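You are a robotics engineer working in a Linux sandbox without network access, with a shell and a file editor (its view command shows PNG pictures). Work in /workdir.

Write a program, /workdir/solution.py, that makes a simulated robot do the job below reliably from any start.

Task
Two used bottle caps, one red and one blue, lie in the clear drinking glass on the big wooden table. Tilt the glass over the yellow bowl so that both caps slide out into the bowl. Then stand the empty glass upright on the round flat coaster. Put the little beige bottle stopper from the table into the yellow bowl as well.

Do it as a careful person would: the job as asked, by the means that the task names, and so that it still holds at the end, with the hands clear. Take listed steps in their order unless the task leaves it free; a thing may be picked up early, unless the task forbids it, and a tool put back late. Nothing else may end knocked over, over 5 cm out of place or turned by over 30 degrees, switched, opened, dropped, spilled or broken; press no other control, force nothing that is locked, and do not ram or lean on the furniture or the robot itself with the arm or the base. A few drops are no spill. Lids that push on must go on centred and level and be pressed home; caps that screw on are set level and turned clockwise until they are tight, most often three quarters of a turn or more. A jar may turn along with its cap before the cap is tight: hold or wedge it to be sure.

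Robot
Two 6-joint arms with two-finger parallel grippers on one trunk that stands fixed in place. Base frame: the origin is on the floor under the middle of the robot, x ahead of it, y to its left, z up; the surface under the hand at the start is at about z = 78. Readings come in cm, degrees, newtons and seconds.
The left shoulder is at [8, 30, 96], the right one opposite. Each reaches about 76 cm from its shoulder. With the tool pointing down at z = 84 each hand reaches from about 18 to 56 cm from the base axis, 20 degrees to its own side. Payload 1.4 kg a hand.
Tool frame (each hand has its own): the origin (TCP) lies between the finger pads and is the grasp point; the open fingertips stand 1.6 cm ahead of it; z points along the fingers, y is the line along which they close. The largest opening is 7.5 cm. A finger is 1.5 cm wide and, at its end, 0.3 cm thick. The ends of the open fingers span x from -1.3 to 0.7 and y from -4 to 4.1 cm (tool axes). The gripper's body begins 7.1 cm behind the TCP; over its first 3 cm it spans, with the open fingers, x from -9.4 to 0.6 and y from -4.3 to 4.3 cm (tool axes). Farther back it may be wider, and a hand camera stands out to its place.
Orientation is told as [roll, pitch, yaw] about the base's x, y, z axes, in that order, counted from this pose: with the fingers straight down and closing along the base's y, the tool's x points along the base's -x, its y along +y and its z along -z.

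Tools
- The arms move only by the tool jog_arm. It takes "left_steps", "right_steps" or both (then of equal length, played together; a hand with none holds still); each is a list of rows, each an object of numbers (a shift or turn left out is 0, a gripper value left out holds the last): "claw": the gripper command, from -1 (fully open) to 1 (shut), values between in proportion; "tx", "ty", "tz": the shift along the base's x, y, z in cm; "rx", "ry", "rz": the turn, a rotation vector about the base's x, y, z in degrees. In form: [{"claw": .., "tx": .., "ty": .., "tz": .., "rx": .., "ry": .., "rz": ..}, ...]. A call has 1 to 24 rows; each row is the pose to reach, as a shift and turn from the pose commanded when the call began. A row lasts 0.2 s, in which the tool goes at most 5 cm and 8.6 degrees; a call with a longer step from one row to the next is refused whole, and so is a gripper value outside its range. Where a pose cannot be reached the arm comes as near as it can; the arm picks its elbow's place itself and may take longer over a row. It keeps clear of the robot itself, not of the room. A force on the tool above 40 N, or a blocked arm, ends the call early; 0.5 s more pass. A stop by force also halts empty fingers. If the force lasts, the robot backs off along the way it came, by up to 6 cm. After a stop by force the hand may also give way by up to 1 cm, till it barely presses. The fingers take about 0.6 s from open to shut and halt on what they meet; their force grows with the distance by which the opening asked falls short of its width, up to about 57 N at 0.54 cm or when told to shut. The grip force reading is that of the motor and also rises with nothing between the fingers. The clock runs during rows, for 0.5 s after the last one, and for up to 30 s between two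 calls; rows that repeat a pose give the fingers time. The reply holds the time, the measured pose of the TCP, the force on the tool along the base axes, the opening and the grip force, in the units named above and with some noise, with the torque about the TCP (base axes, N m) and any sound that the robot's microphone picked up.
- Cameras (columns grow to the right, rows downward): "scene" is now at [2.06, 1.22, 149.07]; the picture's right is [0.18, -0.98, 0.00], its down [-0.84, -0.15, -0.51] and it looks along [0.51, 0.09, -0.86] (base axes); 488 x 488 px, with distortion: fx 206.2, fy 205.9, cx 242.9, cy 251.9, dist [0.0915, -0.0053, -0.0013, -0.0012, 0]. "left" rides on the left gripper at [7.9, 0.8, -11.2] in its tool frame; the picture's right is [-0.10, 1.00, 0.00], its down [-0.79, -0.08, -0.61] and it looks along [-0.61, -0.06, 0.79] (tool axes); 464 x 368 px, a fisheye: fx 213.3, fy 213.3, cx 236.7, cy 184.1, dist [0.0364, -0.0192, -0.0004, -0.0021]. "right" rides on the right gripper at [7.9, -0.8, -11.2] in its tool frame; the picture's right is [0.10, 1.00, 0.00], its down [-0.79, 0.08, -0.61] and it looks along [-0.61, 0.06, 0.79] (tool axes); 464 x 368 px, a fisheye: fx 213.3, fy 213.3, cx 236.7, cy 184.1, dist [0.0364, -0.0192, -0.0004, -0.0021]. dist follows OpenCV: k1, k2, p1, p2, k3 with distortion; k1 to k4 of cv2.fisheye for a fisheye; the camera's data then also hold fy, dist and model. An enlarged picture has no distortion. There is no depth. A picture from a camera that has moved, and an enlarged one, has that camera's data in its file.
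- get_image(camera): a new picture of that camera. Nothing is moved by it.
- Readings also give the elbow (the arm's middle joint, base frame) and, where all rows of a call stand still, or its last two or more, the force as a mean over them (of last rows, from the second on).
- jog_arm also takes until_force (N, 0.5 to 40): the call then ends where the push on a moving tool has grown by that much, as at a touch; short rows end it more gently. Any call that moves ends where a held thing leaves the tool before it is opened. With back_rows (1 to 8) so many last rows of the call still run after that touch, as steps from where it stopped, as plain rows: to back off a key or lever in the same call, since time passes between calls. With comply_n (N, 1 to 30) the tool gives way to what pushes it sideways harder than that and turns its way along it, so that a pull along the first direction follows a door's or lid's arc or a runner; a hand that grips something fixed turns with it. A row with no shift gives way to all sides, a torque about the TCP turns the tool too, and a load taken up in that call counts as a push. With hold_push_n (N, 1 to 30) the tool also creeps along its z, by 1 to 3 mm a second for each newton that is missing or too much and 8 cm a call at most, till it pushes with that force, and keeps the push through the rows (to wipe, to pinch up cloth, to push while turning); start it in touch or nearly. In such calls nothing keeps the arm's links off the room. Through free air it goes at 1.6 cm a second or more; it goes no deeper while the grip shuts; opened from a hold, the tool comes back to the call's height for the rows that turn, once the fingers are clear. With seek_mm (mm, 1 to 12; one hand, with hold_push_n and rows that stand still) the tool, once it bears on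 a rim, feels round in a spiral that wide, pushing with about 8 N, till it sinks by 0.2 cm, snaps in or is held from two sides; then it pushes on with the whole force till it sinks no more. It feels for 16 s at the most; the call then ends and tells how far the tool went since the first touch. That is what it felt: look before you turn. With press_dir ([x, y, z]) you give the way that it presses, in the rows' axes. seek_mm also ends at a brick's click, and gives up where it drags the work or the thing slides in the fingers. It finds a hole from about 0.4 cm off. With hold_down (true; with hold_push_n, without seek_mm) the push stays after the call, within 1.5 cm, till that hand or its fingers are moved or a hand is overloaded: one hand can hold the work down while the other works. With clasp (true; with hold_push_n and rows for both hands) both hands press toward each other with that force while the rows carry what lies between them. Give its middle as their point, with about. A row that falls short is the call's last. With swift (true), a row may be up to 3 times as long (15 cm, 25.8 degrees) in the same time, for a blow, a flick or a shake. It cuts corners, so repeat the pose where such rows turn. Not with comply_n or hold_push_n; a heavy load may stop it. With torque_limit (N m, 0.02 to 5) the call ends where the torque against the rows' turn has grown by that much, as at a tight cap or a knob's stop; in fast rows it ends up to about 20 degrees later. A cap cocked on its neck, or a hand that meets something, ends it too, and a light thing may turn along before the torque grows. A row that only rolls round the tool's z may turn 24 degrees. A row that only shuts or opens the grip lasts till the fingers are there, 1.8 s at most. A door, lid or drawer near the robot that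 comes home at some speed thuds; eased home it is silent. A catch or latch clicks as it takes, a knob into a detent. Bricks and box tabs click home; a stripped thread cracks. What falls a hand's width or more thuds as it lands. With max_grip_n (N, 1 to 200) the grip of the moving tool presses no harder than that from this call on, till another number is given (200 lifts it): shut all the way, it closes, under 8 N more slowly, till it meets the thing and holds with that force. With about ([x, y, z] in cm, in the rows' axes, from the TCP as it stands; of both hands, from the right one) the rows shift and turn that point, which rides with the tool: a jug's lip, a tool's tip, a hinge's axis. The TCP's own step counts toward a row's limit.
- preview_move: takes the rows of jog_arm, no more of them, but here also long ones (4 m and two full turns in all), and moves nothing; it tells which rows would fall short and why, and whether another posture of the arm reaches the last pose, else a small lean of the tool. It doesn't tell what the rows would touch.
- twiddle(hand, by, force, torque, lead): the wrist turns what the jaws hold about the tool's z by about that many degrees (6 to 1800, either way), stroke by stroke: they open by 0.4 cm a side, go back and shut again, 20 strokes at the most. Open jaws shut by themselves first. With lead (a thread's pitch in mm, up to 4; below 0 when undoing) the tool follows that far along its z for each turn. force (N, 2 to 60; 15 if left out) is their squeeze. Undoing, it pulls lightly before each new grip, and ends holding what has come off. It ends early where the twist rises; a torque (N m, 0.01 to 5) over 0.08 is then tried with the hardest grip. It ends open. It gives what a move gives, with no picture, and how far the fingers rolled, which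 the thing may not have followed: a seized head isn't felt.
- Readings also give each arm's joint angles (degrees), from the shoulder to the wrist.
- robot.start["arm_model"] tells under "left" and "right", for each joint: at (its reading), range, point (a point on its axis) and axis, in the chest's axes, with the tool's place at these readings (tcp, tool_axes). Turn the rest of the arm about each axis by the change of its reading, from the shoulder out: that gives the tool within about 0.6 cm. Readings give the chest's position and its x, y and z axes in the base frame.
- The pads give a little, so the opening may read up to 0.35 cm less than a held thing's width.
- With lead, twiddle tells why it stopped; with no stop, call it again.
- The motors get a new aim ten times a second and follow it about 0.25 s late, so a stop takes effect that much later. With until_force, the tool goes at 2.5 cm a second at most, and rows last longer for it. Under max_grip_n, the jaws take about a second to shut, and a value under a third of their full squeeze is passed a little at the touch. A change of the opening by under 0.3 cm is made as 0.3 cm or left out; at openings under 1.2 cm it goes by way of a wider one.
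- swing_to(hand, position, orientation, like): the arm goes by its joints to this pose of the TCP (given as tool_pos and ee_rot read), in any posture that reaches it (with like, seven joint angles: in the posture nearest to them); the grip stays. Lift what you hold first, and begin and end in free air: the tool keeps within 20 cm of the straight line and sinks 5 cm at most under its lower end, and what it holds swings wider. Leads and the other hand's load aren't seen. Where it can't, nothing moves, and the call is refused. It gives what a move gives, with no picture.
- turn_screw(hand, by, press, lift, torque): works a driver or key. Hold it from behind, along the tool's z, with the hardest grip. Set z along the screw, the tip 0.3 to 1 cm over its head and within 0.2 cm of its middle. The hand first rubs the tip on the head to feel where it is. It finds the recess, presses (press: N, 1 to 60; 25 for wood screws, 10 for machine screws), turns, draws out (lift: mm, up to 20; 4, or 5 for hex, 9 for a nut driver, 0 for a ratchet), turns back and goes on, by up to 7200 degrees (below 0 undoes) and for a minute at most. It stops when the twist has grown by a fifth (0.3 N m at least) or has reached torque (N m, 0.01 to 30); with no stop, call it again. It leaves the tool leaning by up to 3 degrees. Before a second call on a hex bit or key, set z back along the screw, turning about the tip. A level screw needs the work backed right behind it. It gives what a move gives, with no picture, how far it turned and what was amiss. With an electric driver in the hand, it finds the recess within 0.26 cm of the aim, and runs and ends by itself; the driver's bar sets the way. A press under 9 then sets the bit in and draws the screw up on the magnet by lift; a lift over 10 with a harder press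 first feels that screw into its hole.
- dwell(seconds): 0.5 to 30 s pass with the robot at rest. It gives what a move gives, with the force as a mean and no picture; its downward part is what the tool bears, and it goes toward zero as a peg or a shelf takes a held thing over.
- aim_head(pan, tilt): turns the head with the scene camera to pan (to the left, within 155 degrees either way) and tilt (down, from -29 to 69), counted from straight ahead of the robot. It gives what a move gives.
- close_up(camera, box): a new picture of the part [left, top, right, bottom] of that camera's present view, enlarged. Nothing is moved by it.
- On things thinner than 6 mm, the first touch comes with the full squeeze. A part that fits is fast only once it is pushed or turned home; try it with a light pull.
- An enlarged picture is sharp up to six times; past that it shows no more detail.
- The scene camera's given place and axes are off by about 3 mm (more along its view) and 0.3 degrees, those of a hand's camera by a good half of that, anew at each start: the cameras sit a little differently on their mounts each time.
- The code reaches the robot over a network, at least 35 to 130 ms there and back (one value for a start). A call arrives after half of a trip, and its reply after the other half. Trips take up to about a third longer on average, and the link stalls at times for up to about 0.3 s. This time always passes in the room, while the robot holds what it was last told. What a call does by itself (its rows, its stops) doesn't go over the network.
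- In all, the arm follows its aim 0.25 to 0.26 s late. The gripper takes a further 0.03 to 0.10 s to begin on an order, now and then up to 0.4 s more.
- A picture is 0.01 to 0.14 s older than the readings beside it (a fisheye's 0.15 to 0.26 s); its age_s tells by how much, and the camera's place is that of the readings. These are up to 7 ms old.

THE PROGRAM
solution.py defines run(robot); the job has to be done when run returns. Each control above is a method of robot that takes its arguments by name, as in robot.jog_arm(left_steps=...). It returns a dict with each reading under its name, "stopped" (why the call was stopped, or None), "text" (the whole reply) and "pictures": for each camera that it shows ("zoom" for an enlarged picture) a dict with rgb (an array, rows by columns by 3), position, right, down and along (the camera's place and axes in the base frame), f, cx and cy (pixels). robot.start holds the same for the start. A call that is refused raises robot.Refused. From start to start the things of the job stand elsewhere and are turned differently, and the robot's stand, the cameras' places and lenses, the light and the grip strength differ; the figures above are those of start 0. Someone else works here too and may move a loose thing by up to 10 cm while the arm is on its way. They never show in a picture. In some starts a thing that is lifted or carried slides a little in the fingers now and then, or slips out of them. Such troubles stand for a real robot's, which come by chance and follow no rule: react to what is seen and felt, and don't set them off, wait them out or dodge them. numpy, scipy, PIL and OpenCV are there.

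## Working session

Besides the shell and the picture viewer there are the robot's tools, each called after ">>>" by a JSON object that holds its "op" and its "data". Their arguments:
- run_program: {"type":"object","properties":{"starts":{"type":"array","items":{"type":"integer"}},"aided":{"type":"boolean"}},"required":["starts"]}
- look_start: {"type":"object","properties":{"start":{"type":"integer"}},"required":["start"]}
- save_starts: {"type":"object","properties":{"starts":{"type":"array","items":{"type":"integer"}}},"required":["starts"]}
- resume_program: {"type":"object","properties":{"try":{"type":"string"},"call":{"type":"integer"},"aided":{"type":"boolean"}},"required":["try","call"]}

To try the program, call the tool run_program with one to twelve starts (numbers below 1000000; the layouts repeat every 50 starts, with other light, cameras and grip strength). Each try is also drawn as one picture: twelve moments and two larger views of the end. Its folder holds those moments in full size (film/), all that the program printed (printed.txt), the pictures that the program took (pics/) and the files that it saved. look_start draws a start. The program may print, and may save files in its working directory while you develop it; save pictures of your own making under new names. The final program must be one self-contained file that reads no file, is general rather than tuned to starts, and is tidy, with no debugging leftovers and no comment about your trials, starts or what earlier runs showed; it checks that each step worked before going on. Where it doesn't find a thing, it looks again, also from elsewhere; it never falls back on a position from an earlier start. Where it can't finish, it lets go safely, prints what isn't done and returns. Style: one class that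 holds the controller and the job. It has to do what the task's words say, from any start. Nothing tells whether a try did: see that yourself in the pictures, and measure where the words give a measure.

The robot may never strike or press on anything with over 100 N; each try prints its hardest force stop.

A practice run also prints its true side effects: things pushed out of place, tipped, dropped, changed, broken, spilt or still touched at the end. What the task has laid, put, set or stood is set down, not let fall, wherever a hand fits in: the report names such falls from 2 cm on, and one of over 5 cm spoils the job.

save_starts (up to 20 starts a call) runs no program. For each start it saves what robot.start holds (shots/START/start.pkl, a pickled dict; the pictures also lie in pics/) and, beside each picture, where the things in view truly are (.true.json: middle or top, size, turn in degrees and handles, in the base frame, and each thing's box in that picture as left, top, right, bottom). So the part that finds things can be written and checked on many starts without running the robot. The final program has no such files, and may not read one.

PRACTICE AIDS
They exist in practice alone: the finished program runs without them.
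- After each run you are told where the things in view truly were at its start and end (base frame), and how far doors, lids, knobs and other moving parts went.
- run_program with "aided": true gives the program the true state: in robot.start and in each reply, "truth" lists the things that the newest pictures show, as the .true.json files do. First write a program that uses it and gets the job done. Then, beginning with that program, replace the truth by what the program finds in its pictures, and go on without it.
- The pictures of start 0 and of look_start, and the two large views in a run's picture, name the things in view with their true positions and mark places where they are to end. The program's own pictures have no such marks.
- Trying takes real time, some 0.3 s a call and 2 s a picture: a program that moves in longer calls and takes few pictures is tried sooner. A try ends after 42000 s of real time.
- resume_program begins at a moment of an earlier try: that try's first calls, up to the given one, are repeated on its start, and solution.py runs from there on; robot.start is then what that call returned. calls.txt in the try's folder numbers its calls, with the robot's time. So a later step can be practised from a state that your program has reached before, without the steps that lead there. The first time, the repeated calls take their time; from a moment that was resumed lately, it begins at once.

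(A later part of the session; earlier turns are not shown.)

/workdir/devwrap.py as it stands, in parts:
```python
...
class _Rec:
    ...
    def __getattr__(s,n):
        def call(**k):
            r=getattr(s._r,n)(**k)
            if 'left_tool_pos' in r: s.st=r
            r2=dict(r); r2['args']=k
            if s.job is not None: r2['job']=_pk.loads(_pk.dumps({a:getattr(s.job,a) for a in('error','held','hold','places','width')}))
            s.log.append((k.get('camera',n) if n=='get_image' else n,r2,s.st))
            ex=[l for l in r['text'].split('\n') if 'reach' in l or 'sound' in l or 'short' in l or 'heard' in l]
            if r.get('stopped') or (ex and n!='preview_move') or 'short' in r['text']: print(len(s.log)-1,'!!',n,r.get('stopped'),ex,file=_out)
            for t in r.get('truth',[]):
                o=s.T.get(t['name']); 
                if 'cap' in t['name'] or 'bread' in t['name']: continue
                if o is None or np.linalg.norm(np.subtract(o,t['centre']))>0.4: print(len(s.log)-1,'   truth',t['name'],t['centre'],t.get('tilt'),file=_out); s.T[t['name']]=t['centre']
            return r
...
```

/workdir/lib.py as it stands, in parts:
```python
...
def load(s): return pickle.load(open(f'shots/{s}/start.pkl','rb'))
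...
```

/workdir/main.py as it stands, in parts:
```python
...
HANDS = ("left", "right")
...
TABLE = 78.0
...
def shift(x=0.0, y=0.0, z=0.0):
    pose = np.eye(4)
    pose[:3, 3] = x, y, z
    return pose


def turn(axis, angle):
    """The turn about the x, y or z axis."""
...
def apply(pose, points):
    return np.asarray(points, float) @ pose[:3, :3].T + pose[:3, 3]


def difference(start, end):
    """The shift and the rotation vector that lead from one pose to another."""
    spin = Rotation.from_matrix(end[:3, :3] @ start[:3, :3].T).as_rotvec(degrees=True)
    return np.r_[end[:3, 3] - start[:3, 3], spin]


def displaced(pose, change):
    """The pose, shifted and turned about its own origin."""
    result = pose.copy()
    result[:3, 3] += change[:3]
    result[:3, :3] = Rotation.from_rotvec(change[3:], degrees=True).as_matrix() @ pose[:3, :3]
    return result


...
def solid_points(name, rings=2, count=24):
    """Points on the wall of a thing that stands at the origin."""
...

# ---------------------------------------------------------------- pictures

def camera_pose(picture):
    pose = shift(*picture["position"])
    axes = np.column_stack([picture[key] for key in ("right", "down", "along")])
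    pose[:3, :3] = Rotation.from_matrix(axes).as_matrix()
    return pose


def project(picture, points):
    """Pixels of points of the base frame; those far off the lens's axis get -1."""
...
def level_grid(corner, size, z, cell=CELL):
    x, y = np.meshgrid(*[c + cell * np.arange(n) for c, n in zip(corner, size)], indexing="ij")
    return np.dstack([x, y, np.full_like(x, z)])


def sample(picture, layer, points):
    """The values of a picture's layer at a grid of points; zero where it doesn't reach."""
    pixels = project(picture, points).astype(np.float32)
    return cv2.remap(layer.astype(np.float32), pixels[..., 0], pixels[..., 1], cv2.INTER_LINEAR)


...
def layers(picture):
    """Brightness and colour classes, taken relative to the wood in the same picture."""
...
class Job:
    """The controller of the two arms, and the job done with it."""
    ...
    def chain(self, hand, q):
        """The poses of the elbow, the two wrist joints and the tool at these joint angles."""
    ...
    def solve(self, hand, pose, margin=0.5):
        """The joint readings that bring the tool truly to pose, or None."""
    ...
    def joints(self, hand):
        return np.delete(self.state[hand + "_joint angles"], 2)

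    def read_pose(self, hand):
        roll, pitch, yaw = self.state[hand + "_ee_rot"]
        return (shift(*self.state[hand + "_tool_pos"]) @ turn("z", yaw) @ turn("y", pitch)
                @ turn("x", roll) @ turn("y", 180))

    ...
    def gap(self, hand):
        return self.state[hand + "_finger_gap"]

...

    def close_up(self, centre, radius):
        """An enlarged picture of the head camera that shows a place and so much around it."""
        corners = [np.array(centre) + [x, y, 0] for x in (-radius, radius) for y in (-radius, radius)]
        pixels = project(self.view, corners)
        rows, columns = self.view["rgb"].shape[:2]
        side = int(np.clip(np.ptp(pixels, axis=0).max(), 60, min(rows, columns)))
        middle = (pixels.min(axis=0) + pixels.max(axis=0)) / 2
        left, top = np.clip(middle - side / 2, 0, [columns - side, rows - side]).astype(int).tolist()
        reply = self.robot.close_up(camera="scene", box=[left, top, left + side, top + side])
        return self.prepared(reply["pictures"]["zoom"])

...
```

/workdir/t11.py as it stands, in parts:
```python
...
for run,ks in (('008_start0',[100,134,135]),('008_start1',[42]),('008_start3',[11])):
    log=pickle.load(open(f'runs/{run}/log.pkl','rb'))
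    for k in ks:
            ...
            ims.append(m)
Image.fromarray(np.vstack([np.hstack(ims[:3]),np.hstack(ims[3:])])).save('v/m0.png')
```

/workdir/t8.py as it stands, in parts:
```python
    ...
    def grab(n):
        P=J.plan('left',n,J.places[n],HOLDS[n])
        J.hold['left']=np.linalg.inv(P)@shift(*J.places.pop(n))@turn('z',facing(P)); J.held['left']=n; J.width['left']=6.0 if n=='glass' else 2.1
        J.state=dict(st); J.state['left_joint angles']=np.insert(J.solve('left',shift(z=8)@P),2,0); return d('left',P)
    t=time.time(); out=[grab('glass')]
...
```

```bash
cd /workdir; cat > scan.py <<'E'
import sys,glob,pickle,re
import numpy as np
for d in sorted(glob.glob(f'runs/{sys.argv[1]}_*'),key=lambda x:int(x.split('start')[-1])):
    tr=open(d+'/trace.txt').read().split('\n'); log=pickle.load(open(d+'/log.pkl','rb'))
    gaps=[]; 
    for k,(n,r,st) in enumerate(log):
        j=r.get('job')
        if j:
            for h in('left','right'):
                if j['held'][h] and h+'_finger_gap' in r:
                    g=(h[0]+j['held'][h][0],r[h+'_finger_gap'])
                    if not gaps or gaps[-1][1]!=g[0] or abs(gaps[-1][2]-g[1])>0.04: gaps.append((k,*g))
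    print(d[5:],' '.join(f'{k}:{a}{g}' for k,a,g in gaps),'| None looks',[l.split()[0]+l.split()[3] for l in tr if 'look' in l and 'None' in l],'unsure',[l.split()[0] for l in tr if 'sight' in l and 'False' in l])
    for l in tr:
        if '!!' in l or 'Error' in l: print('    ',l[:200])
    seen={}
    for l in tr:
        m=re.search(r'truth (enamel bowl|cork coaster) (.*)',l)
        if m:
            if m[1] in seen: print('    ',l)
            seen[m[1]]=1
E
python scan.py 009; tail -32 runs/009_start11/trace.txt | cut -c1-170
cat > ends.py <<'E'
import sys,glob,pickle
import numpy as np,cv2,types
from main import *
from PIL import Image
ims=[]
for d in sorted(glob.glob(f'runs/{sys.argv[1]}_*'),key=lambda x:int(x.split('start')[-1])):
    log=pickle.load(open(d+'/log.pkl','rb')); b=[r['job']['places']['bowl'] for n,r,st in log if 'bowl' in r.get('job',{}).get('places',{})][-1]
    best=None
    for n,r,st in [l for l in log if l[0]=='close_up'][-4:]:
        p=r['pictures']['zoom']; p=dict(p,pose=camera_pose(p)); px=project(p,b+solid_points('bowl')*1.15)
        m=min(px.min(),488-px.max())
        if best is None or m>0 or m>best[0]: best=(m,p,px)
    m,p,px=best; c=(px.min(0)+px.max(0))/2; w=int(np.ptp(px,axis=0).max())
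    im=cv2.resize(cv2.getRectSubPix(p['rgb'],(w,w),tuple(map(float,c))),(240,240),interpolation=cv2.INTER_CUBIC)
    cv2.putText(im,d.split('start')[-1],(5,20),0,0.7,(0,255,0),2); ims.append(im)
while len(ims)%6: ims.append(ims[0]*0)
Image.fromarray(np.vstack([np.hstack(ims[i:i+6]) for i in range(0,len(ims),6)])).save('v/m0.png')
E
python ends.py 009
```

```text
009_start3 22:lg5.86 86:lc2.11 | None looks ['11glass'] unsure []
009_start4 21:lg5.86 81:rg6.26 82:rg6.16 117:lc2.11 | None looks [] unsure []
009_start5 20:lg6.02 75:rg5.94 111:lc2.11 | None looks [] unsure []
009_start6 19:lg5.91 77:lc2.1 | None looks ['25bowl'] unsure []
009_start7 22:lg6.28 80:rg6.32 116:lc2.12 | None looks ['11glass', '121bowl'] unsure []
     32 !! jog_arm None ['heard: thud, thud']
     24    truth enamel bowl [72.7, 22.6, 81.1] 0
009_start8 20:lg5.97 35:lg5.91 47:lg5.86 82:rg5.97 121:lc2.11 | None looks [] unsure []
009_start9 22:lg6.14 82:rg5.92 129:lc2.12 | None looks ['11glass', '29bowl'] unsure []
009_start10 20:lg6.09 22:lg6.05 30:lg6.09 55:lg6.05 81:lc2.1 | None looks ['26bowl'] unsure []
009_start11 20:lg5.85 86:rg6.08 87:rg5.88 128:lc2.1 | None looks [] unsure []
     144 !! jog_arm None ["left hand out of reach, approached as far as the arm can: row 1 (row 1: the arm can't take that pose from this posture; short by 0.0 cm and 3.0 degrees)"]
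         raise RuntimeError(f"the {hand} arm was held up: {self.state['stopped'] or 'it left its path'}")
     RuntimeError: the left arm was held up: it left its path
009_start12 22:lg5.89 78:lc2.11 | None looks ['11glass'] unsure []
009_start13 21:lg6.29 29:lg6.21 77:rg6.02 115:lc2.13 | None looks ['11glass'] unsure []
009_start14 20:lg5.88 22:lg5.98 77:rg6.09 78:rg5.95 80:rg5.84 116:lc2.1 | None looks [] unsure []
     31 !! jog_arm None ['heard: thud']
Traceback (most recent call last):
  File "solution.py", line 991, in run
    try: job.run()
         ~~~~~~~^^
  File "solution.py", line 935, in run
    self.put_into_bowl("cork")
    ~~~~~~~~~~~~~~~~~~^^^^^^^^
  File "solution.py", line 923, in put_into_bowl
    if not self.put(hand, "bowl", lambda: self.plan_into_bowl(hand)):
           ~~~~~~~~^^^^^^^^^^^^^^^^^^^^^^^^^^^^^^^^^^^^^^^^^^^^^^^^^
  File "solution.py", line 976, in w
    r=fn(*a,**k)
  File "solution.py", line 793, in put
    self.let_go(hand, name)
    ~~~~~~~~~~~^^^^^^^^^^^^
  File "solution.py", line 976, in w
    r=fn(*a,**k)
  File "solution.py", line 813, in let_go
    self.line(hand, station(self.pose(hand), WAYS[name]["before"]), 1.0)
    ~~~~~~~~~^^^^^^^^^^^^^^^^^^^^^^^^^^^^^^^^^^^^^^^^^^^^^^^^^^^^^^^^^^^
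  File "solution.py", line 528, in line
    self.through_poses(hand, [displaced(start, change * s) for s in shares], gap)
    ~~~~~~~~~~~~~~~~~~^^^^^^^^^^^^^^^^^^^^^^^^^^^^^^^^^^^^^^^^^^^^^^^^^^^^^^^^^^^
  File "solution.py", line 521, in through_poses
    self.follow(hand, path, gap)
    ~~~~~~~~~~~^^^^^^^^^^^^^^^^^
  File "solution.py", line 515, in follow
    self.jog(hand, rows + rows[-1:], gap)
    ~~~~~~~~^^^^^^^^^^^^^^^^^^^^^^^^^^^^^
  File "solution.py", line 497, in jog
    raise RuntimeError(f"the {hand} arm was held up: {self.state['stopped'] or 'it left its path'}")
RuntimeError: the left arm was held up: it left its path
```

View /workdir/v/m0.png

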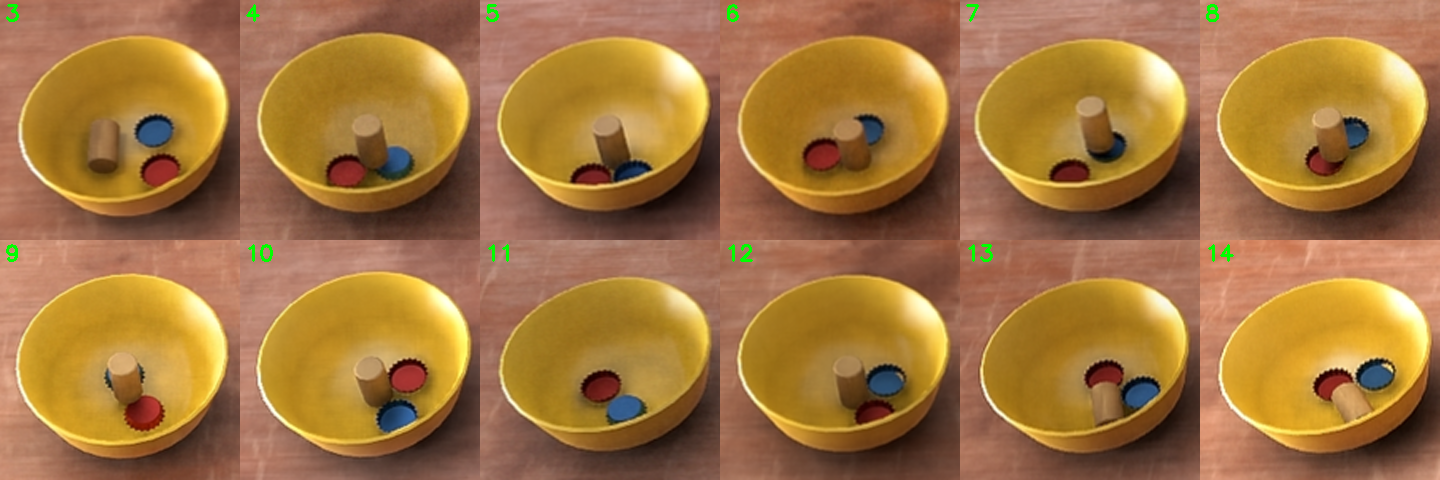

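```bash
cd /workdir && cat > t13.py <<'E'
import sys,pickle,types,glob
from main import *
np.set_printoptions(linewidth=200,suppress=True,precision=1)
log=pickle.load(open('runs/009_start11/log.pkl','rb'))
for k in range(138,len(log)):
    n,r,st=log[k]; print(k,n,np.array(r.get('left_joint angles')),r.get('left_tool_pos'),r.get('left_ee_rot'),r.get('left_ft_force'),r.get('time'))
print(log[-1][1]['text']); print([np.array(list(x.values())) for x in log[-1][1]['args']['left_steps']])
for d in sorted(glob.glob('runs/00[89]_*')):
    log=pickle.load(open(d+'/log.pkl','rb')); last={}; o=[]
    for k,(n,r,st) in enumerate(log):
        held=[v for v in r.get('job',{}).get('held',{}).values() if v]
        for t in r.get('truth',[]):
            if 'cap' in t['name'] or 'bread' in t['name']: continue
            nm=t['name'].split()[-1]
            if nm in last and nm not in held and np.linalg.norm(np.subtract(last[nm],t['centre'])[:2])>0.15: o.append(f"{k}:{nm}{np.subtract(t['centre'],last[nm])}")
            last[nm]=t['centre']
    print(d[5:],*o)
E
python t13.py; grep -v "find pic" runs/009_start7/trace.txt | sed -n 16,40p | cut -c1-150
```

```text
138 jog_arm [-2.9 58.9  0.  50.5 45.  91.2 -1.2] [62.02, 33.25, 83.55] [1.8, -25.5, 1.5] [1.0, 0.6, 1.7] 193.9
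139 jog_arm [-2.9 59.1  0.  50.8 44.5 91.2 -1.2] [62.07, 33.25, 83.25] [1.8, -25.6, 1.5] [0.4, 0.1, 2.6] 194.9
140 jog_arm [-2.9 59.3  0.  51.  43.9 91.2 -1.2] [62.19, 33.27, 83.05] [1.8, -25.8, 1.5] [4.9, 0.4, 2.7] 195.9
141 jog_arm [-2.8 59.1  0.  51.6 43.  91.2 -1.2] [62.31, 33.24, 83.04] [1.8, -26.3, 1.5] [7.9, 0.6, 5.7] 196.9
142 jog_arm [-2.8 59.1  0.  51.7 42.6 91.2 -1.2] [62.43, 33.18, 82.98] [1.8, -26.5, 1.4] [7.5, 0.8, 4.7] 197.9
143 jog_arm [-2.8 58.7  0.  52.1 42.7 91.1 -1.2] [62.27, 33.22, 83.1] [1.7, -26.4, 1.5] [7.4, 0.6, 2.5] 198.9
144 jog_arm [-2.8 58.6  0.  52.3 42.3 91.2 -1.2] [62.36, 33.19, 83.2] [1.8, -26.8, 1.4] [-0.2, 0.1, -0.2] 201.2
145 jog_arm [-2.8 52.8  0.  47.8 49.8 91.3 -1.2] [62.18, 33.26, 90.28] [2.0, -29.6, 1.4] [-8.4, -1.4, -1.1] 203.6
time: 203.6
left_tool_pos: [62.18, 33.26, 90.28]
left_ee_rot: [2.0, -29.6, 1.4]
left_ft_force: [-8.4, -1.4, -1.1]
left_torque: [0.02, 0.0, 0.04]
left_finger_gap: 3.61
left_finger_force: 0.0
left_joint angles: [-2.8, 52.8, 0.0, 47.8, 49.8, 91.3, -1.2]
left_elbow: [29.0, 31.09, 111.9]
right_tool_pos: [37.71, -52.34, 117.63]
right_ee_rot: [0.7, -50.0, -35.8]
right_ft_force: [0.2, 1.8, -1.2]
right_torque: [-0.02, 0.0, -0.04]
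right_finger_gap: 7.48
right_finger_force: 0.1
right_joint angles: [-35.3, 0.6, 0.0, 69.3, 60.1, 89.7, 0.3]
right_elbow: [7.89, -31.29, 122.4]
left joints allow a turn about the tool's z of: [120.0, -120.0]
chest position: [0.01, -0.01, 96.02]
chest axes: [[1.0, 0.0, 0.0], [0.0, 1.0, 0.0], [0.0, 0.0, 1.0]]
head pan, tilt: [-0.1, 54.9]
[array([ 1. ,  0.1,  2.6,  0.3, -3.3,  0. ]), array([ 1. ,  0.1,  3.5,  0.3, -3.3,  0. ]), array([ 1. ,  0.1,  4.3,  0.3, -3.3,  0. ]), array([ 1. ,  0.1,  5.2,  0.3, -3.3,  0. ]), array([ 1. ,  0.1,  6.1,  0.3, -3.3,  0. ]), array([ 0.8,  0.1,  5.9,  0.3, -2.2,  0. ]), array([ 0.8,  0.1,  6.8,  0.3, -2.2,  0. ]), array([ 0.8,  0.1,  7.7,  0.3, -2.2,  0. ]), array([ 0.8,  0.1,  7.7,  0.3, -2.2,  0. ])]
008_start0 130:cork[-1.9 -0.5 -1.4]
008_start1 141:bowl[-0.3  0.2  0. ]
008_start2
008_start3
009_start10 19:glass[0.1 0.2 0. ]
009_start11 19:glass[-0.3 -0.2  0. ] 66:glass[-0.6 -0.2  0. ] 67:glass[-7.6 -2.9  0. ] 85:glass[0.2 0.1 0. ] 127:cork[-0.3 -0.2  0. ] 144:cork[ 2.  -0.3 -1.4]
009_start12 21:glass[ 0.  -0.2  0. ] 96:cork[ 0.2  0.1 -0.6]
009_start13 56:glass[0.2 0.  0. ] 114:cork[0.1 0.3 0. ] 128:cork[-1.3 -0.9 -1.3]
009_start14 56:glass[ 0.6 -0.4 -0.3] 115:cork[0.1 0.2 0. ] 131:cork[-1.8 -1.  -1.5]
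009_start3 61:glass[ 0.1 -0.3 -0.1] 72:cork[-4.   3.6  0. ] 100:cork[-0.1  0.4 -0.1] 101:cork[ 0.5  2.3 -1.3]
009_start4 61:glass[ 0.1 -0.2 -0.1]
009_start5 22:bowl[0.2 0.3 0. ] 110:cork[0.1 0.2 0. ] 125:cork[ 0.4  0.  -0.2]
009_start6
009_start7 24:bowl[0.2 0.4 0. ] 63:glass[ 6.5 -2.6  0. ] 64:glass[ 1.2 -0.3  0. ] 131:cork[ 0.9 -0.1 -0.7]
009_start8 67:glass[-0.6 -5.8  0. ] 136:cork[ 0.4 -0.1 -0.2]
009_start9 21:glass[0.  0.3 0. ] 60:glass[ 0.1 -0.2 -0.1] 81:glass[-0.2  0.2  0. ] 128:cork[0.2 0.  0.3]
20    align left P[55.91, -5.55, 82.47] 0.25 -> None [0.02, 0.02, -0.1, 0.01, -0.19, -0.01]
22    truth ribbed glass [55.5, -4.5, 88.6] 4
22 >> pour left
23    plan_pour left 116 -> (-60,270) 
24    truth ribbed glass [72.2, 30.5, 89.6] 56
24    truth enamel bowl [72.7, 22.6, 81.1] 0
25    sight left -> pic True [0.67, -0.56, -0.82, -0.48, 1.64, -1.95] gap 6.28
25    look left bowl -> [72.89, 22.88, 78.0] 
26    truth ribbed glass [72.1, 32.2, 87.1] 72
27    sight left -> pic True [0.86, -0.2, -1.0, -0.37, 1.89, -1.78] gap 6.28
27    look left bowl -> [72.87, 22.54, 78.0] 
28    sight left -> pic True [0.85, -0.18, -1.0, -0.36, 1.88, -1.75] gap 6.28
29    truth ribbed glass [71.8, 31.7, 86.9] 72
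30    truth ribbed glass [72.4, 31.6, 88.8] 72
31    truth ribbed glass [72.7, 31.5, 89.6] 72
31    align left P[72.57, 31.26, 89.45] 0.40 -> None [0.17, -0.01, 0.16, -0.18, -0.69, 0.13]
32 !! jog_arm None ['heard: thud, thud']
32    truth ribbed glass [73.1, 29.6, 94.6] 109
33    truth ribbed glass [73.1, 28.9, 95.6] 117
35    truth ribbed glass [72.5, 31.3, 90.1] 74
36    truth ribbed glass [72.3, 31.5, 91.4] 58
37    sight left -> pic True [0.72, -0.57, -1.12, -0.32, 1.78, -2.0] gap 6.28
37    caps_in_glass left -> False 
37 >> put left coaster fn
37 >> approach left glass coaster fn (above,over)
```

```bash
cd /workdir && cat > t14.py <<'E'
import sys,pickle,types,glob
from main import *
np.set_printoptions(linewidth=200,suppress=True,precision=2)
D=[]
for d in sorted(glob.glob('runs/00[89]_*')):
    log=pickle.load(open(d+'/log.pkl','rb')); J=Job(types.SimpleNamespace(start=log[0][1]))
    cmd={h:J.chain(h,J.joints(h))[3] for h in HANDS}; q0={h:J.joints(h) for h in HANDS}; prev=dict(q0)
    for k,(n,r,st) in enumerate(log):
        if n!='jog_arm': continue
        if 'out of reach' in r['text']: break
        h='left' if 'left_steps' in r['args'] else 'right'; rows=r['args'][h+'_steps']; J.state=r
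        Ps=[displaced(cmd[h],np.array([x[a] for a in('tx','ty','tz','rx','ry','rz')])) for x in rows]; cmd[h]=Ps[-1]
        qs=[J.solve(h,P,-2) for P in Ps]; q=qs[-1]
        if any(x is None for x in qs): continue
        m=J.joints(h); allq=np.array([q0[h]]+qs); q0[h]=q
        # direction and length of the last monotone stretch
        run=np.zeros(6)
        for j in range(6):
            x=allq[:,j][::-1]-q[j]; far=0
            for v in x:
                if abs(v)>abs(far) and (abs(far)<0.1 or np.sign(v)==np.sign(far)): far=v
                elif abs(v-far)>0.1: break
            run[j]=-far
        # torque of a unit weight at the tool
        T=J.chain(h,m)[3]; lev=np.array([(J.chain(h,m+0.01*e)[3][2,3]-T[2,3])/0.01*57.3 for e in np.eye(6)])
        D.append((int(d.split('start')[-1]),h=='right',r['job']['held'][h]=='glass',k,len(rows),m-q,run,lev,m,difference(cmd[h],T)))
pickle.dump(D,open('fr.pkl','wb'))
for j in range(6):
    S=[x for x in D if abs(x[6][j])>2.5]
    A=np.array([[-np.sign(x[6][j]),-x[2]*x[7][j]/50,-x[7][j]/50,1] for x in S]); y=np.array([x[5][j] for x in S])
    c=np.linalg.lstsq(A,y,rcond=None)[0]; print(j,len(S),c,'res',(y-A@c).std(),abs(y-A@c).max())
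for j in (1,2,3):
  for s in range(15):
    S=[x for x in D if abs(x[6][j])>2.5 and x[0]==s and not x[1]]
    A=np.array([[-np.sign(x[6][j]),-x[2]*x[7][j]/50,1] for x in S]); y=np.array([x[5][j] for x in S])
    c=np.linalg.lstsq(A,y,rcond=None)[0]; print(c,round((y-A@c).std(),2),end=' ')
  print()
for x in D:
    if x[0]==7 and 20<x[3]<38: print(x[3],x[4],x[5],x[6],x[9][:3])
E
python t14.py
```

```text
0 348 [ 0.21  0.    0.   -0.01] res 0.11587703991730022 0.3731640056022784
1 512 [ 0.68  0.44  0.11 -0.09] res 0.26226221185984466 0.8375701543631544
2 540 [ 0.41  0.48 -0.25  0.24] res 0.40158764020322313 1.8692798653470168
3 521 [ 0.41  2.93 -0.06  0.04] res 0.4167774270331562 2.2120928840077902
4 294 [ 0.39  3.71  0.44 -0.03] res 0.2100494230320234 0.9489302478580578
5 223 [  0.27  24.95 -19.29  -0.02] res 0.2863664577737746 1.6595205774697683
[0.69 0.36 0.12] 0.14 [ 0.66  0.52 -0.07] 0.21 [ 0.56  0.69 -0.16] 0.23 [0.66 0.16 0.08] 0.22 [0.71 0.4  0.07] 0.17 [0.7  0.41 0.  ] 0.22 [0.7 0.3 0.1] 0.31 [ 0.74  0.5  -0.04] 0.23 [ 0.66  0.53 -0.01] 0.25 [ 0.8   0.47 -0.06] 0.28 [ 0.78  0.56 -0.09] 0.26 [0.69 0.54 0.04] 0.27 [ 0.85  0.55 -0.01] 0.29 [ 0.68  0.41 -0.09] 0.29 [0.66 0.32 0.05] 0.31 
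[ 0.41  0.71 -0.02] 0.24 [0.35 0.85 0.06] 0.41 [ 0.53  0.31 -0.06] 0.42 [ 0.34  0.96 -0.1 ] 0.33 [0.47 0.46 0.05] 0.25 [0.44 0.51 0.13] 0.33 [0.31 0.78 0.05] 0.56 [0.28 0.25 0.21] 0.28 [0.55 0.11 0.1 ] 0.36 [0.39 0.43 0.17] 0.49 [0.34 0.16 0.24] 0.43 [ 0.31  0.54 -0.09] 0.33 [0.47 0.19 0.27] 0.49 [0.39 0.25 0.24] 0.39 [0.6  0.35 0.02] 0.47 
[0.43 2.88 0.01] 0.29 [0.41 2.12 0.07] 0.39 [0.48 1.34 0.46] 0.48 [0.34 1.75 0.23] 0.32 [0.41 2.76 0.02] 0.33 [ 0.45  3.28 -0.05] 0.28 [0.31 2.81 0.05] 0.49 [ 0.33  3.72 -0.1 ] 0.25 [0.38 3.52 0.02] 0.39 [ 0.33  3.68 -0.02] 0.36 [ 0.25  2.65 -0.03] 0.35 [ 0.43  2.7  -0.02] 0.53 [ 0.45  2.91 -0.14] 0.35 [ 0.34  3.53 -0.08] 0.34 [ 0.46  2.25 -0.03] 0.57 
21 3 [ 0.17 -0.53  0.18 -0.12  0.4   0.14] [0. 0. 0. 0. 0. 0.] [-0.02 -0.1   0.5 ]
22 9 [-0.    1.64  0.89  0.26 -0.   -0.03] [-0.03 -7.08 -8.11 15.33  0.2  -0.03] [-0.43  0.41 -2.31]
24 18 [ 0.14 -0.3   0.57  0.7  -0.26  0.44] [-36.55  18.54 -32.17  15.16 -17.94 -84.37] [-0.33 -0.21 -0.28]
26 7 [-0.2   1.18  0.16  1.17 -1.07  0.44] [  2.04  -1.38  11.81 -14.27  12.51 -12.  ] [-0.37  0.04 -1.85]
29 5 [-0.32  1.46  0.2   1.06 -0.82  0.18] [ 0.72 -1.5   1.17 -1.18  0.8   1.06] [-0.41  0.25 -2.09]
30 2 [-0.22  1.35  1.35  0.89 -1.14  0.36] [-0.   -1.09 -1.65 -0.73  0.42 -0.98] [-0.57  0.09 -2.8 ]
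31 2 [-0.22  1.36  1.14  0.29 -0.98 -0.1 ] [ 0.   -0.11 -0.39  0.    0.34  0.86] [-0.35  0.1  -2.47]
32 24 [-0.16 -0.39  0.23  0.96 -0.99  0.49] [  5.54   6.85   2.49 -26.16  24.61 -38.68] [ 0.13  0.05 -0.07]
33 6 [-0.23 -0.26  0.07  1.34 -0.75  0.52] [  0.67   1.67   0.86 -10.88   2.96 -12.44] [ 0.15  0.16 -0.13]
35 16 [ 0.2   1.56  0.74  0.28  0.13 -0.13] [ -6.23  -8.42  -1.51  38.15 -26.59  49.66] [-0.37 -0.13 -2.25]
36 5 [ 0.13  1.26  0.58  0.71 -0.2  -0.  ] [ -3.23  -3.    -2.94   8.08 -13.06  10.77] [-0.38 -0.16 -2.01]
```

```bash
cd /workdir && cat > t15.py <<'E'
import pickle,numpy as np
np.set_printoptions(linewidth=200,suppress=True,precision=3)
D=pickle.load(open('fr.pkl','rb'))
from scipy.optimize import least_squares
for j in range(6):
    S=[x for x in D if abs(x[6][j])>2.5 and x[4]>2]
    s=np.array([np.sign(x[6][j]) for x in S]); g=np.array([x[2] for x in S])*1.; L=np.array([x[7][j] for x in S]); y=np.array([x[5][j] for x in S])
    for name,A in (('a',np.c_[-s,-g*L]),('b',np.c_[-s,-g*L,-s*abs(L)]),('c',np.c_[-s,-g*L,-s*abs(L),-L,-s*g*abs(L)])):
        if j in(0,5) and name!='a': continue
        c=least_squares(lambda c:A@c-y,np.zeros(A.shape[1]),loss='soft_l1',f_scale=.15).x; r=y-A@c
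        print(j,name,c,'mad',np.median(abs(r)).round(2),'p90',np.percentile(abs(r),90).round(2))
E
python t15.py; for s in 11 7 8; do grep -v "find pic [bc]" runs/009_start$s/trace.txt | grep -A14 "take glass \[[0-9. ]*, -" | cut -c1-130; echo; done;  grep -A12 "take cork" runs/009_start3/trace.txt | cut -c1-130
```

```text
0 a [0.206 0.   ] mad 0.08 p90 0.2
1 a [0.662 0.009] mad 0.16 p90 0.42
1 b [-0.073  0.009  0.016] mad 0.14 p90 0.39
1 c [-0.117  0.008  0.017  0.001  0.001] mad 0.13 p90 0.39
2 a [0.415 0.012] mad 0.21 p90 0.63
2 b [0.196 0.012 0.006] mad 0.21 p90 0.63
2 c [0.173 0.01  0.006 0.001 0.002] mad 0.22 p90 0.63
3 a [0.391 0.064] mad 0.22 p90 0.62
3 b [0.33  0.063 0.005] mad 0.21 p90 0.61
3 c [0.314 0.06  0.005 0.002 0.004] mad 0.22 p90 0.6
4 a [0.407 0.081] mad 0.15 p90 0.35
4 b [0.197 0.067 0.034] mad 0.12 p90 0.24
4 c [ 0.197  0.067  0.035  0.001 -0.002] mad 0.11 p90 0.24
5 a [0.237 0.112] mad 0.14 p90 0.39
65 >> take glass [43.84, -29.99, 78.0]
65 >> approach right glass glass fn (above,before) 7.50
66    truth ribbed glass [49.6, 2.6, 82.7] 0
67    truth ribbed glass [42.0, -0.3, 82.7] 0
68    sight right -> pic True [-0.35, -0.07, 0.0, 0.86, 0.26, -0.03] gap 7.5
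69    find pic glass [50.05, 2.84, 78.0] 12 -> (0.51,[41.78, -0.29, 78.0]) 
69    look right glass -> [41.78, -0.29, 78.0] 
71    sight right -> pic True [-0.29, -0.01, 0.05, 0.26, 0.01, -0.62] gap 7.5
72    find pic glass [41.78, -0.29, 78.0] 12 -> (0.80,[41.79, -0.29, 78.0]) 
72    look right glass -> [41.79, -0.29, 78.0] 
74    sight right -> pic True [-0.22, -0.0, 0.06, 0.23, 0.2, -0.45] gap 7.5
75    find pic glass [41.79, -0.29, 78.0] 12 -> (0.80,[41.79, -0.29, 78.0]) 
75    look right glass -> [41.79, -0.29, 78.0] 
77    sight right -> pic True [-0.21, -0.27, -0.01, 0.35, 0.09, -1.16] gap 7.5
80    align right P[42.85, -4.07, 83.47] 0.25 -> None [0.12, -0.0, 0.16, -0.26, 0.03, 0.18]

62 >> take glass [49.62, -27.75, 78.0]
62 >> approach right glass glass fn (above,before) 7.50
63    truth ribbed glass [53.3, 1.0, 82.7] 2
64    truth ribbed glass [54.5, 0.7, 82.7] 0
65    sight right -> pic True [0.42, -0.7, -0.29, -2.58, -1.02, 0.68] gap 7.52
66    find pic glass [47.07, 3.08, 78.0] 12 -> (0.86,[54.84, 0.12, 78.0]) 
66    look right glass -> [54.84, 0.12, 78.0] 
68    sight right -> pic True [0.36, -0.47, -0.27, -1.98, -0.87, 0.67] gap 7.52
69    find pic glass [54.84, 0.12, 78.0] 12 -> (0.87,[54.85, 0.15, 78.0]) 
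69    look right glass -> [54.85, 0.15, 78.0] 
71    sight right -> pic True [0.49, -0.43, -0.37, -1.99, -1.01, 0.43] gap 7.52
72    find pic glass [54.85, 0.15, 78.0] 12 -> (0.87,[54.85, 0.15, 78.0]) 
72    look right glass -> [54.85, 0.15, 78.0] 
74    sight right -> pic True [0.57, -0.71, -0.42, -2.02, -1.01, 0.52] gap 7.52
75    align right P[52.31, -2.84, 83.47] 0.25 -> None [-0.04, 0.18, 0.09, -0.09, -0.07, -0.11]

62 >> take glass [62.3, -16.58, 78.0]
62 >> approach right glass glass fn (above,before) 7.50
65    sight right -> pic True [-0.72, 0.93, 1.24, 4.6, -1.95, -0.22] gap 7.51
66    find pic glass [50.06, -0.24, 78.0] 12 -> (0.54,[50.03, -0.31, 78.0]) 
66    look right glass -> [50.03, -0.31, 78.0] 
67    truth ribbed glass [49.1, -6.3, 82.7] 0
68    sight right -> pic True [-0.58, 1.04, 1.2, 4.68, -2.18, -0.39] gap 7.51
69    find pic glass [50.03, -0.31, 78.0] 12 -> (0.60,[49.39, -5.95, 78.0]) 
69    look right glass -> [49.39, -5.95, 78.0] 
72    sight right -> pic True [-0.52, 1.06, 1.23, 4.59, -2.6, -0.26] gap 7.51
73    find pic glass [49.39, -5.95, 78.0] 12 -> (0.62,[49.41, -5.94, 78.0]) 
73    look right glass -> [49.41, -5.94, 78.0] 
75    sight right -> pic True [-0.4, 1.01, 1.27, 4.43, -2.6, -0.34] gap 7.51
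76    find pic glass [49.41, -5.94, 78.0] 12 -> (0.85,[49.42, -5.93, 78.0]) 
76    look right glass -> [49.42, -5.93, 78.0] 

68 >> take cork [52.54, 22.56, 78.0]
68 >> approach left cork cork fn (above,before) 4.60
71    sight left -> pic True [0.72, 0.89, -0.64, 1.52, 1.75, -3.52] gap 4.48
71    find pic cork [42.93, 6.05, 78.0] 12 -> (0.85,[42.91, 6.03, 78.0]) 
71    look left cork -> [42.91, 6.03, 78.0] 
72    truth cork [38.5, 9.6, 79.9] 0
73    sight left -> pic True [0.74, 0.93, -0.62, 1.63, 2.15, -3.52] gap 4.48
73    find pic cork [42.91, 6.03, 78.0] 12 -> (0.90,[38.91, 9.53, 78.0]) 
73    look left cork -> [38.91, 9.53, 78.0] 
75    sight left -> pic True [0.58, 0.58, -0.69, 1.58, 2.07, -3.9] gap 4.48
75    find pic cork [38.91, 9.53, 78.0] 12 -> (0.82,[38.84, 9.64, 78.0]) 
75    look left cork -> [38.84, 9.64, 78.0] 
77    sight left -> pic True [0.6, 0.63, -0.57, 1.64, 2.03, -3.78] gap 4.48
```

```bash
cd /workdir && cat > gdata.py <<'E'
import sys,pickle,types,glob
from main import *
D=[]
for d in sorted(glob.glob('runs/009_*'))+['runs/008_start0']:
    log=pickle.load(open(d+'/log.pkl','rb')); J=Job(types.SimpleNamespace(start=log[0][1])); T=None;off=None
    for k,(n,r,st) in enumerate(log):
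        for t in r.get('truth',[]):
            if 'glass' in t['name']: T=t
        if off is None and 'glass' in r.get('job',{}).get('places',{}): off=r['job']['places']['glass'][:2]-T['centre'][:2]
        if n in HANDS:
            j=log[k+1][1]['job']; J.state=st; J.error=j['error']; p=r['pictures'][n]
            pose=J.pose(n)@np.linalg.inv(J.read_pose(n))@camera_pose(p)
            held=r['job']['held'][n]; true=np.r_[np.array(T['centre'][:2])+off,78]
            if held=='glass' or (held is None and J.gap(n)>7): D.append(dict(run=d[5:],k=k,hand=n,pic=dict(p,pose=pose),tool=J.pose(n),held=held,hold=j['hold'][n],true=true,T=T,gap=J.gap(n),off=off))
pickle.dump(D,open('gd.pkl','wb')); print(len(D),sum(x['held'] is None for x in D))
E
python gdata.py; cat > t16.py <<'E'
import pickle
from main import *
from PIL import Image
D=[x for x in pickle.load(open('gd.pkl','rb')) if x['held'] is None]
# mean edge energy in the glass's own side view
ims=[];acc={}
for x in D:
    p=x['pic']; eye=p['pose'][:3,3]; v=x['true']-eye; az=np.degrees(np.arctan2(v[1],v[0])); d=np.hypot(*v[:2])
    key=0 if eye[2]>88 else 1 if d>20 else 2 if d>15.5 else 3
    y,z=np.meshgrid(np.arange(5,-5,-.04),np.arange(12,-3,-.04)); G=shift(*x['true'])@turn('z',az)
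    im=np.dstack([sample(p,p['rgb'][...,c],apply(G,np.dstack([0*y,y,z]))) for c in range(3)])
    g=np.log(im.mean(2)+8); e=np.hypot(cv2.Sobel(g,5,1,0),cv2.Sobel(g,5,0,1)); acc.setdefault(key,[]).append((im,e/(e+0.08)))
rows=[]
for k in range(4):
    m=np.mean([e for _,e in acc[k]],0); m=cv2.cvtColor((255*m/m.max()).astype(np.uint8),cv2.COLOR_GRAY2RGB)
    for zz in (0,4.2,9.3):
        r=np.interp(zz,[0,9.3],[2.4,3.35])
        for s in(-1,1): cv2.circle(m,(int(125+s*r*25),int((12-zz)*25)),2,(255,0,0),-1)
    rows.append(np.hstack([m]+[acc[k][i][0].astype(np.uint8) for i in (0,3,6,10)]))
Image.fromarray(np.vstack(rows)).save('v/m0.png')
E
python t16.py
```

```text
192 92
```

View /workdir/v/m0.png

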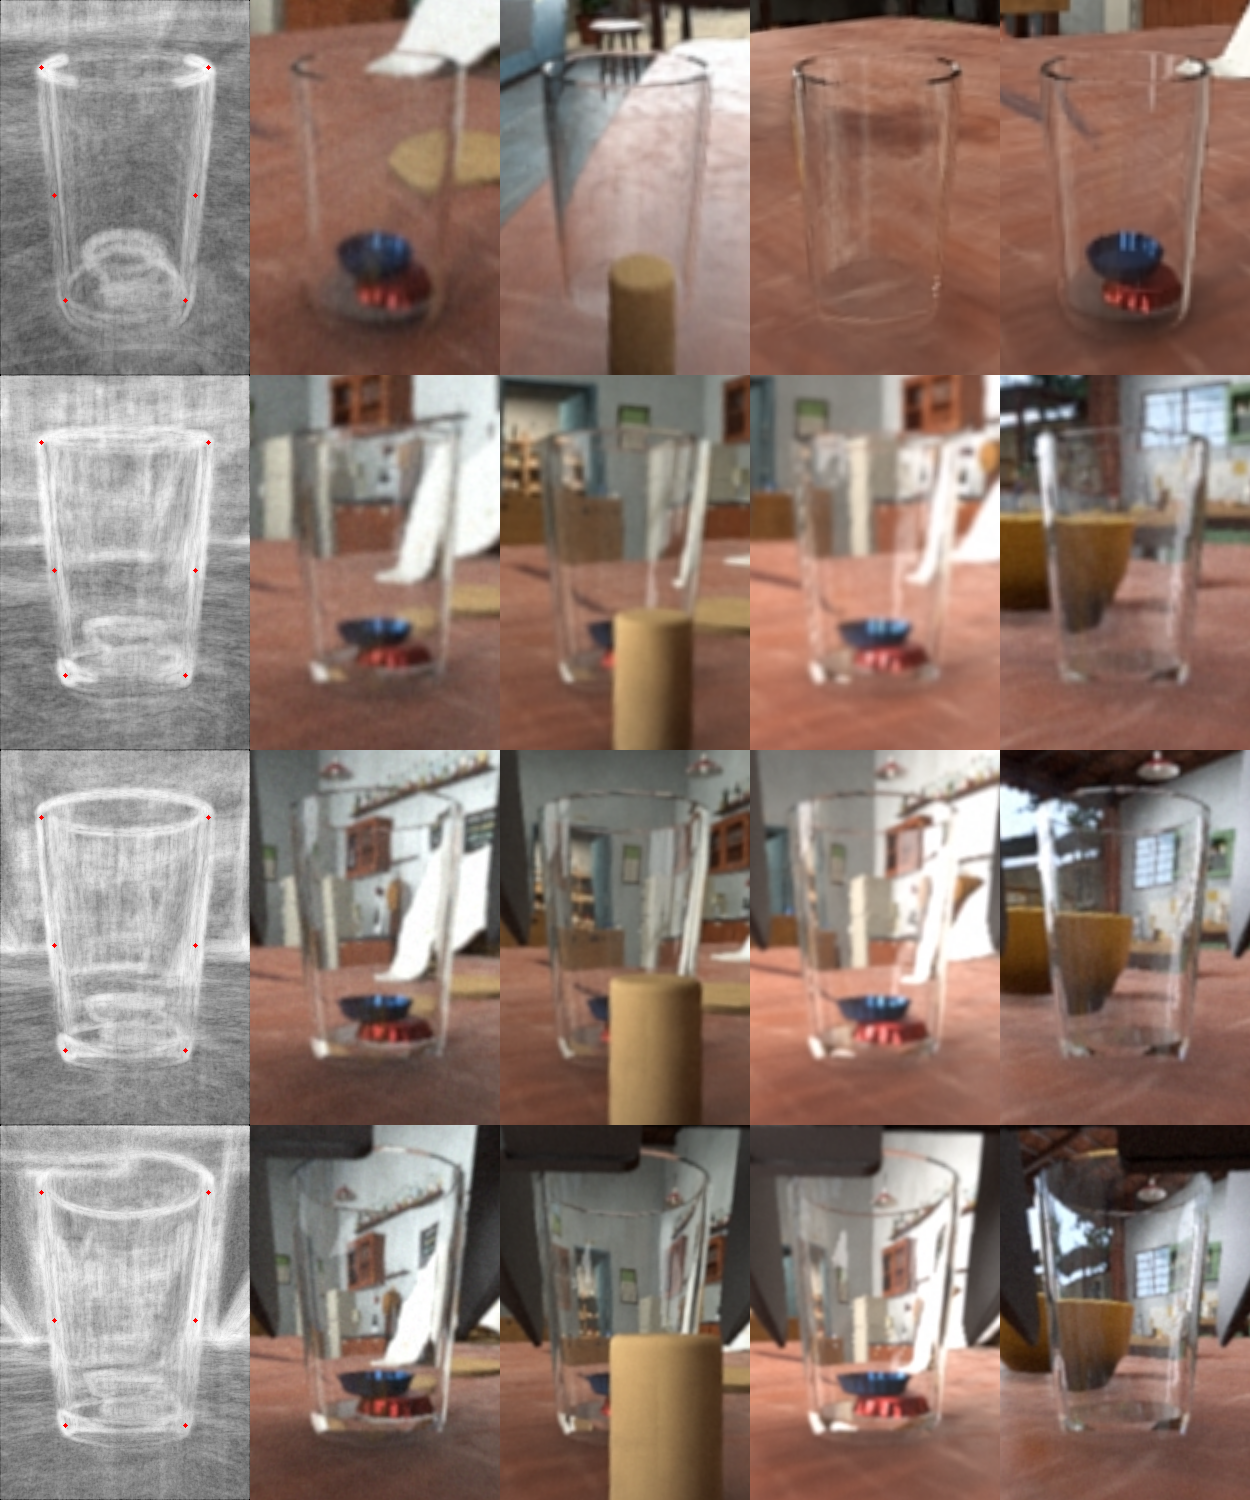

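```bash
cd /workdir && cat > gfit.py <<'E'
from main import *
def edge_field(picture,sig=1.0,eps=0.012,wide=9):
    grey=cv2.GaussianBlur(picture["grey"],(0,0),0.7)
    gx,gy=cv2.Sobel(grey,cv2.CV_32F,1,0,scale=1/8),cv2.Sobel(grey,cv2.CV_32F,0,1,scale=1/8)
    t=cv2.GaussianBlur(np.dstack([gx*gx-gy*gy,2*gx*gy,gx*gx+gy*gy]),(0,0),sig)
    f=t[...,:2]/(t[...,2:]+eps**2)
    return f-cv2.GaussianBlur(f,(0,0),wide)
def outline(view=0.0,parts=(1,1,1)):
    # points and a second point along the edge; x points away from the camera
    P=[];Q=[]
    for s in(-1,1):
        for z in np.linspace(0.8,8.8,14):
            def w(z):
                r=np.interp(z,[0.5,4.2,9.3],[2.5,2.93,3.25]); return [-0.15*r,s*0.99*r,z]
            P.append(w(z)); Q.append(w(z+.1))
    def ring(r,z,A):
        for a in np.radians(A): P.append([r*np.cos(a),r*np.sin(a),z]); Q.append([r*np.cos(a+.03),r*np.sin(a+.03),z])
    ring(3.27,9.28,np.linspace(0,360,24,endpoint=False)); ring(2.42,0.03,np.linspace(110,250,10))
    return np.array([P,Q])
O=outline()
def scores(picture,field,poses):
    pts=np.einsum('nij,abj->nabi',poses[:,:3,:3],O)+poses[:,None,None,:3,3]
    px=project(picture,pts).astype(np.float32); a,d=px[:,0],px[:,1]-px[:,0]
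    d/=np.linalg.norm(d,axis=-1,keepdims=True)+1e-6
    f=cv2.remap(field,a[...,0].copy(),a[...,1].copy(),cv2.INTER_LINEAR)
    return -(f[...,0]*(d[...,0]**2-d[...,1]**2)+f[...,1]*2*d[...,0]*d[...,1])
def standing(picture,centre,reach,cell):
    g=level_grid(centre[:2]-reach,[int(2*reach/cell)+1]*2,TABLE,cell).reshape(-1,3)
    v=g[:,:2]-picture['pose'][:2,3]; v/=np.linalg.norm(v,axis=1,keepdims=True)
    P=np.tile(np.eye(4),(len(g),1,1)); P[:,:3,3]=g; P[:,:2,0]=v; P[:,0,1]=-v[:,1]; P[:,1,1]=v[:,0]
    return P
E
cat > t17.py <<'E'
import pickle,time,sys
from gfit import *
np.set_printoptions(linewidth=200,suppress=True,precision=2)
D=[x for x in pickle.load(open('gd.pkl','rb')) if x['held'] is None]
for x in D: x['pic'].update(layers(x['pic']))
for sig,eps,wide in ((1,.012,9),(1,.006,9),(.7,.008,6),(1.5,.008,9)):
  R={}
  for x in D:
    p=x['pic']; eye=p['pose'][:3,3]; d=np.hypot(*(x['true']-eye)[:2]); key=0 if eye[2]>88 else 1 if d>20 else 2 if d>15.5 else 3
    P=standing(p,x['true']+[.07,.05,0],11,.2); s=scores(p,edge_field(p,sig,eps,wide),P).mean(1)
    e=np.linalg.norm(P[:,:2,3]-x['true'][:2],axis=1); i=np.argmax(np.where(e<2,s,-1))
    R.setdefault(key,[]).append((s[i],s[e>2].max(),e[i]))
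  print(sig,eps,wide)
  for k in range(4):
    r=np.array(R[k]); print(' ',k,len(r),'true min/med',r[:,0].min().round(2),np.median(r[:,0]).round(2),'false med/max',np.median(r[:,1]).round(2),r[:,1].max().round(2),'lost',(r[:,0]<r[:,1]).sum(),'err',np.sort(r[:,2])[[len(r)//2,-2,-1]])
E
time python t17.py
```

```text
1 0.012 9
  0 25 true min/med 0.31 0.38 false med/max 0.29 0.44 lost 5 err [0.8  1.83 1.98]
  1 23 true min/med 0.23 0.36 false med/max 0.3 0.42 lost 4 err [0.59 1.93 1.98]
  2 22 true min/med 0.25 0.33 false med/max 0.22 0.3 lost 0 err [0.28 0.86 1.94]
  3 22 true min/med 0.2 0.3 false med/max 0.22 0.33 lost 3 err [0.26 1.47 1.97]
1 0.006 9
  0 25 true min/med 0.34 0.41 false med/max 0.33 0.45 lost 5 err [0.81 1.83 1.98]
  1 23 true min/med 0.25 0.37 false med/max 0.3 0.43 lost 3 err [0.64 1.93 1.98]
  2 22 true min/med 0.25 0.34 false med/max 0.23 0.3 lost 0 err [0.28 0.86 1.94]
  3 22 true min/med 0.2 0.31 false med/max 0.22 0.33 lost 3 err [0.2  1.47 1.97]
0.7 0.008 6
  0 25 true min/med 0.25 0.34 false med/max 0.26 0.36 lost 4 err [0.93 1.83 1.98]
  1 23 true min/med 0.18 0.3 false med/max 0.26 0.35 lost 5 err [0.64 1.07 1.78]
  2 22 true min/med 0.21 0.32 false med/max 0.22 0.27 lost 0 err [0.26 0.86 1.94]
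  3 22 true min/med 0.16 0.24 false med/max 0.21 0.29 lost 2 err [0.31 1.47 1.97]
1.5 0.008 9
  0 25 true min/med 0.31 0.37 false med/max 0.3 0.41 lost 5 err [0.8  1.83 1.98]
  1 23 true min/med 0.25 0.32 false med/max 0.28 0.42 lost 2 err [0.7  1.8  1.98]
  2 22 true min/med 0.22 0.3 false med/max 0.2 0.28 lost 1 err [0.28 0.7  1.94]
  3 22 true min/med 0.19 0.28 false med/max 0.2 0.31 lost 3 err [0.33 1.47 1.97]
real	2m23.987s
user	2m14.131s
sys	0m10.297s
```

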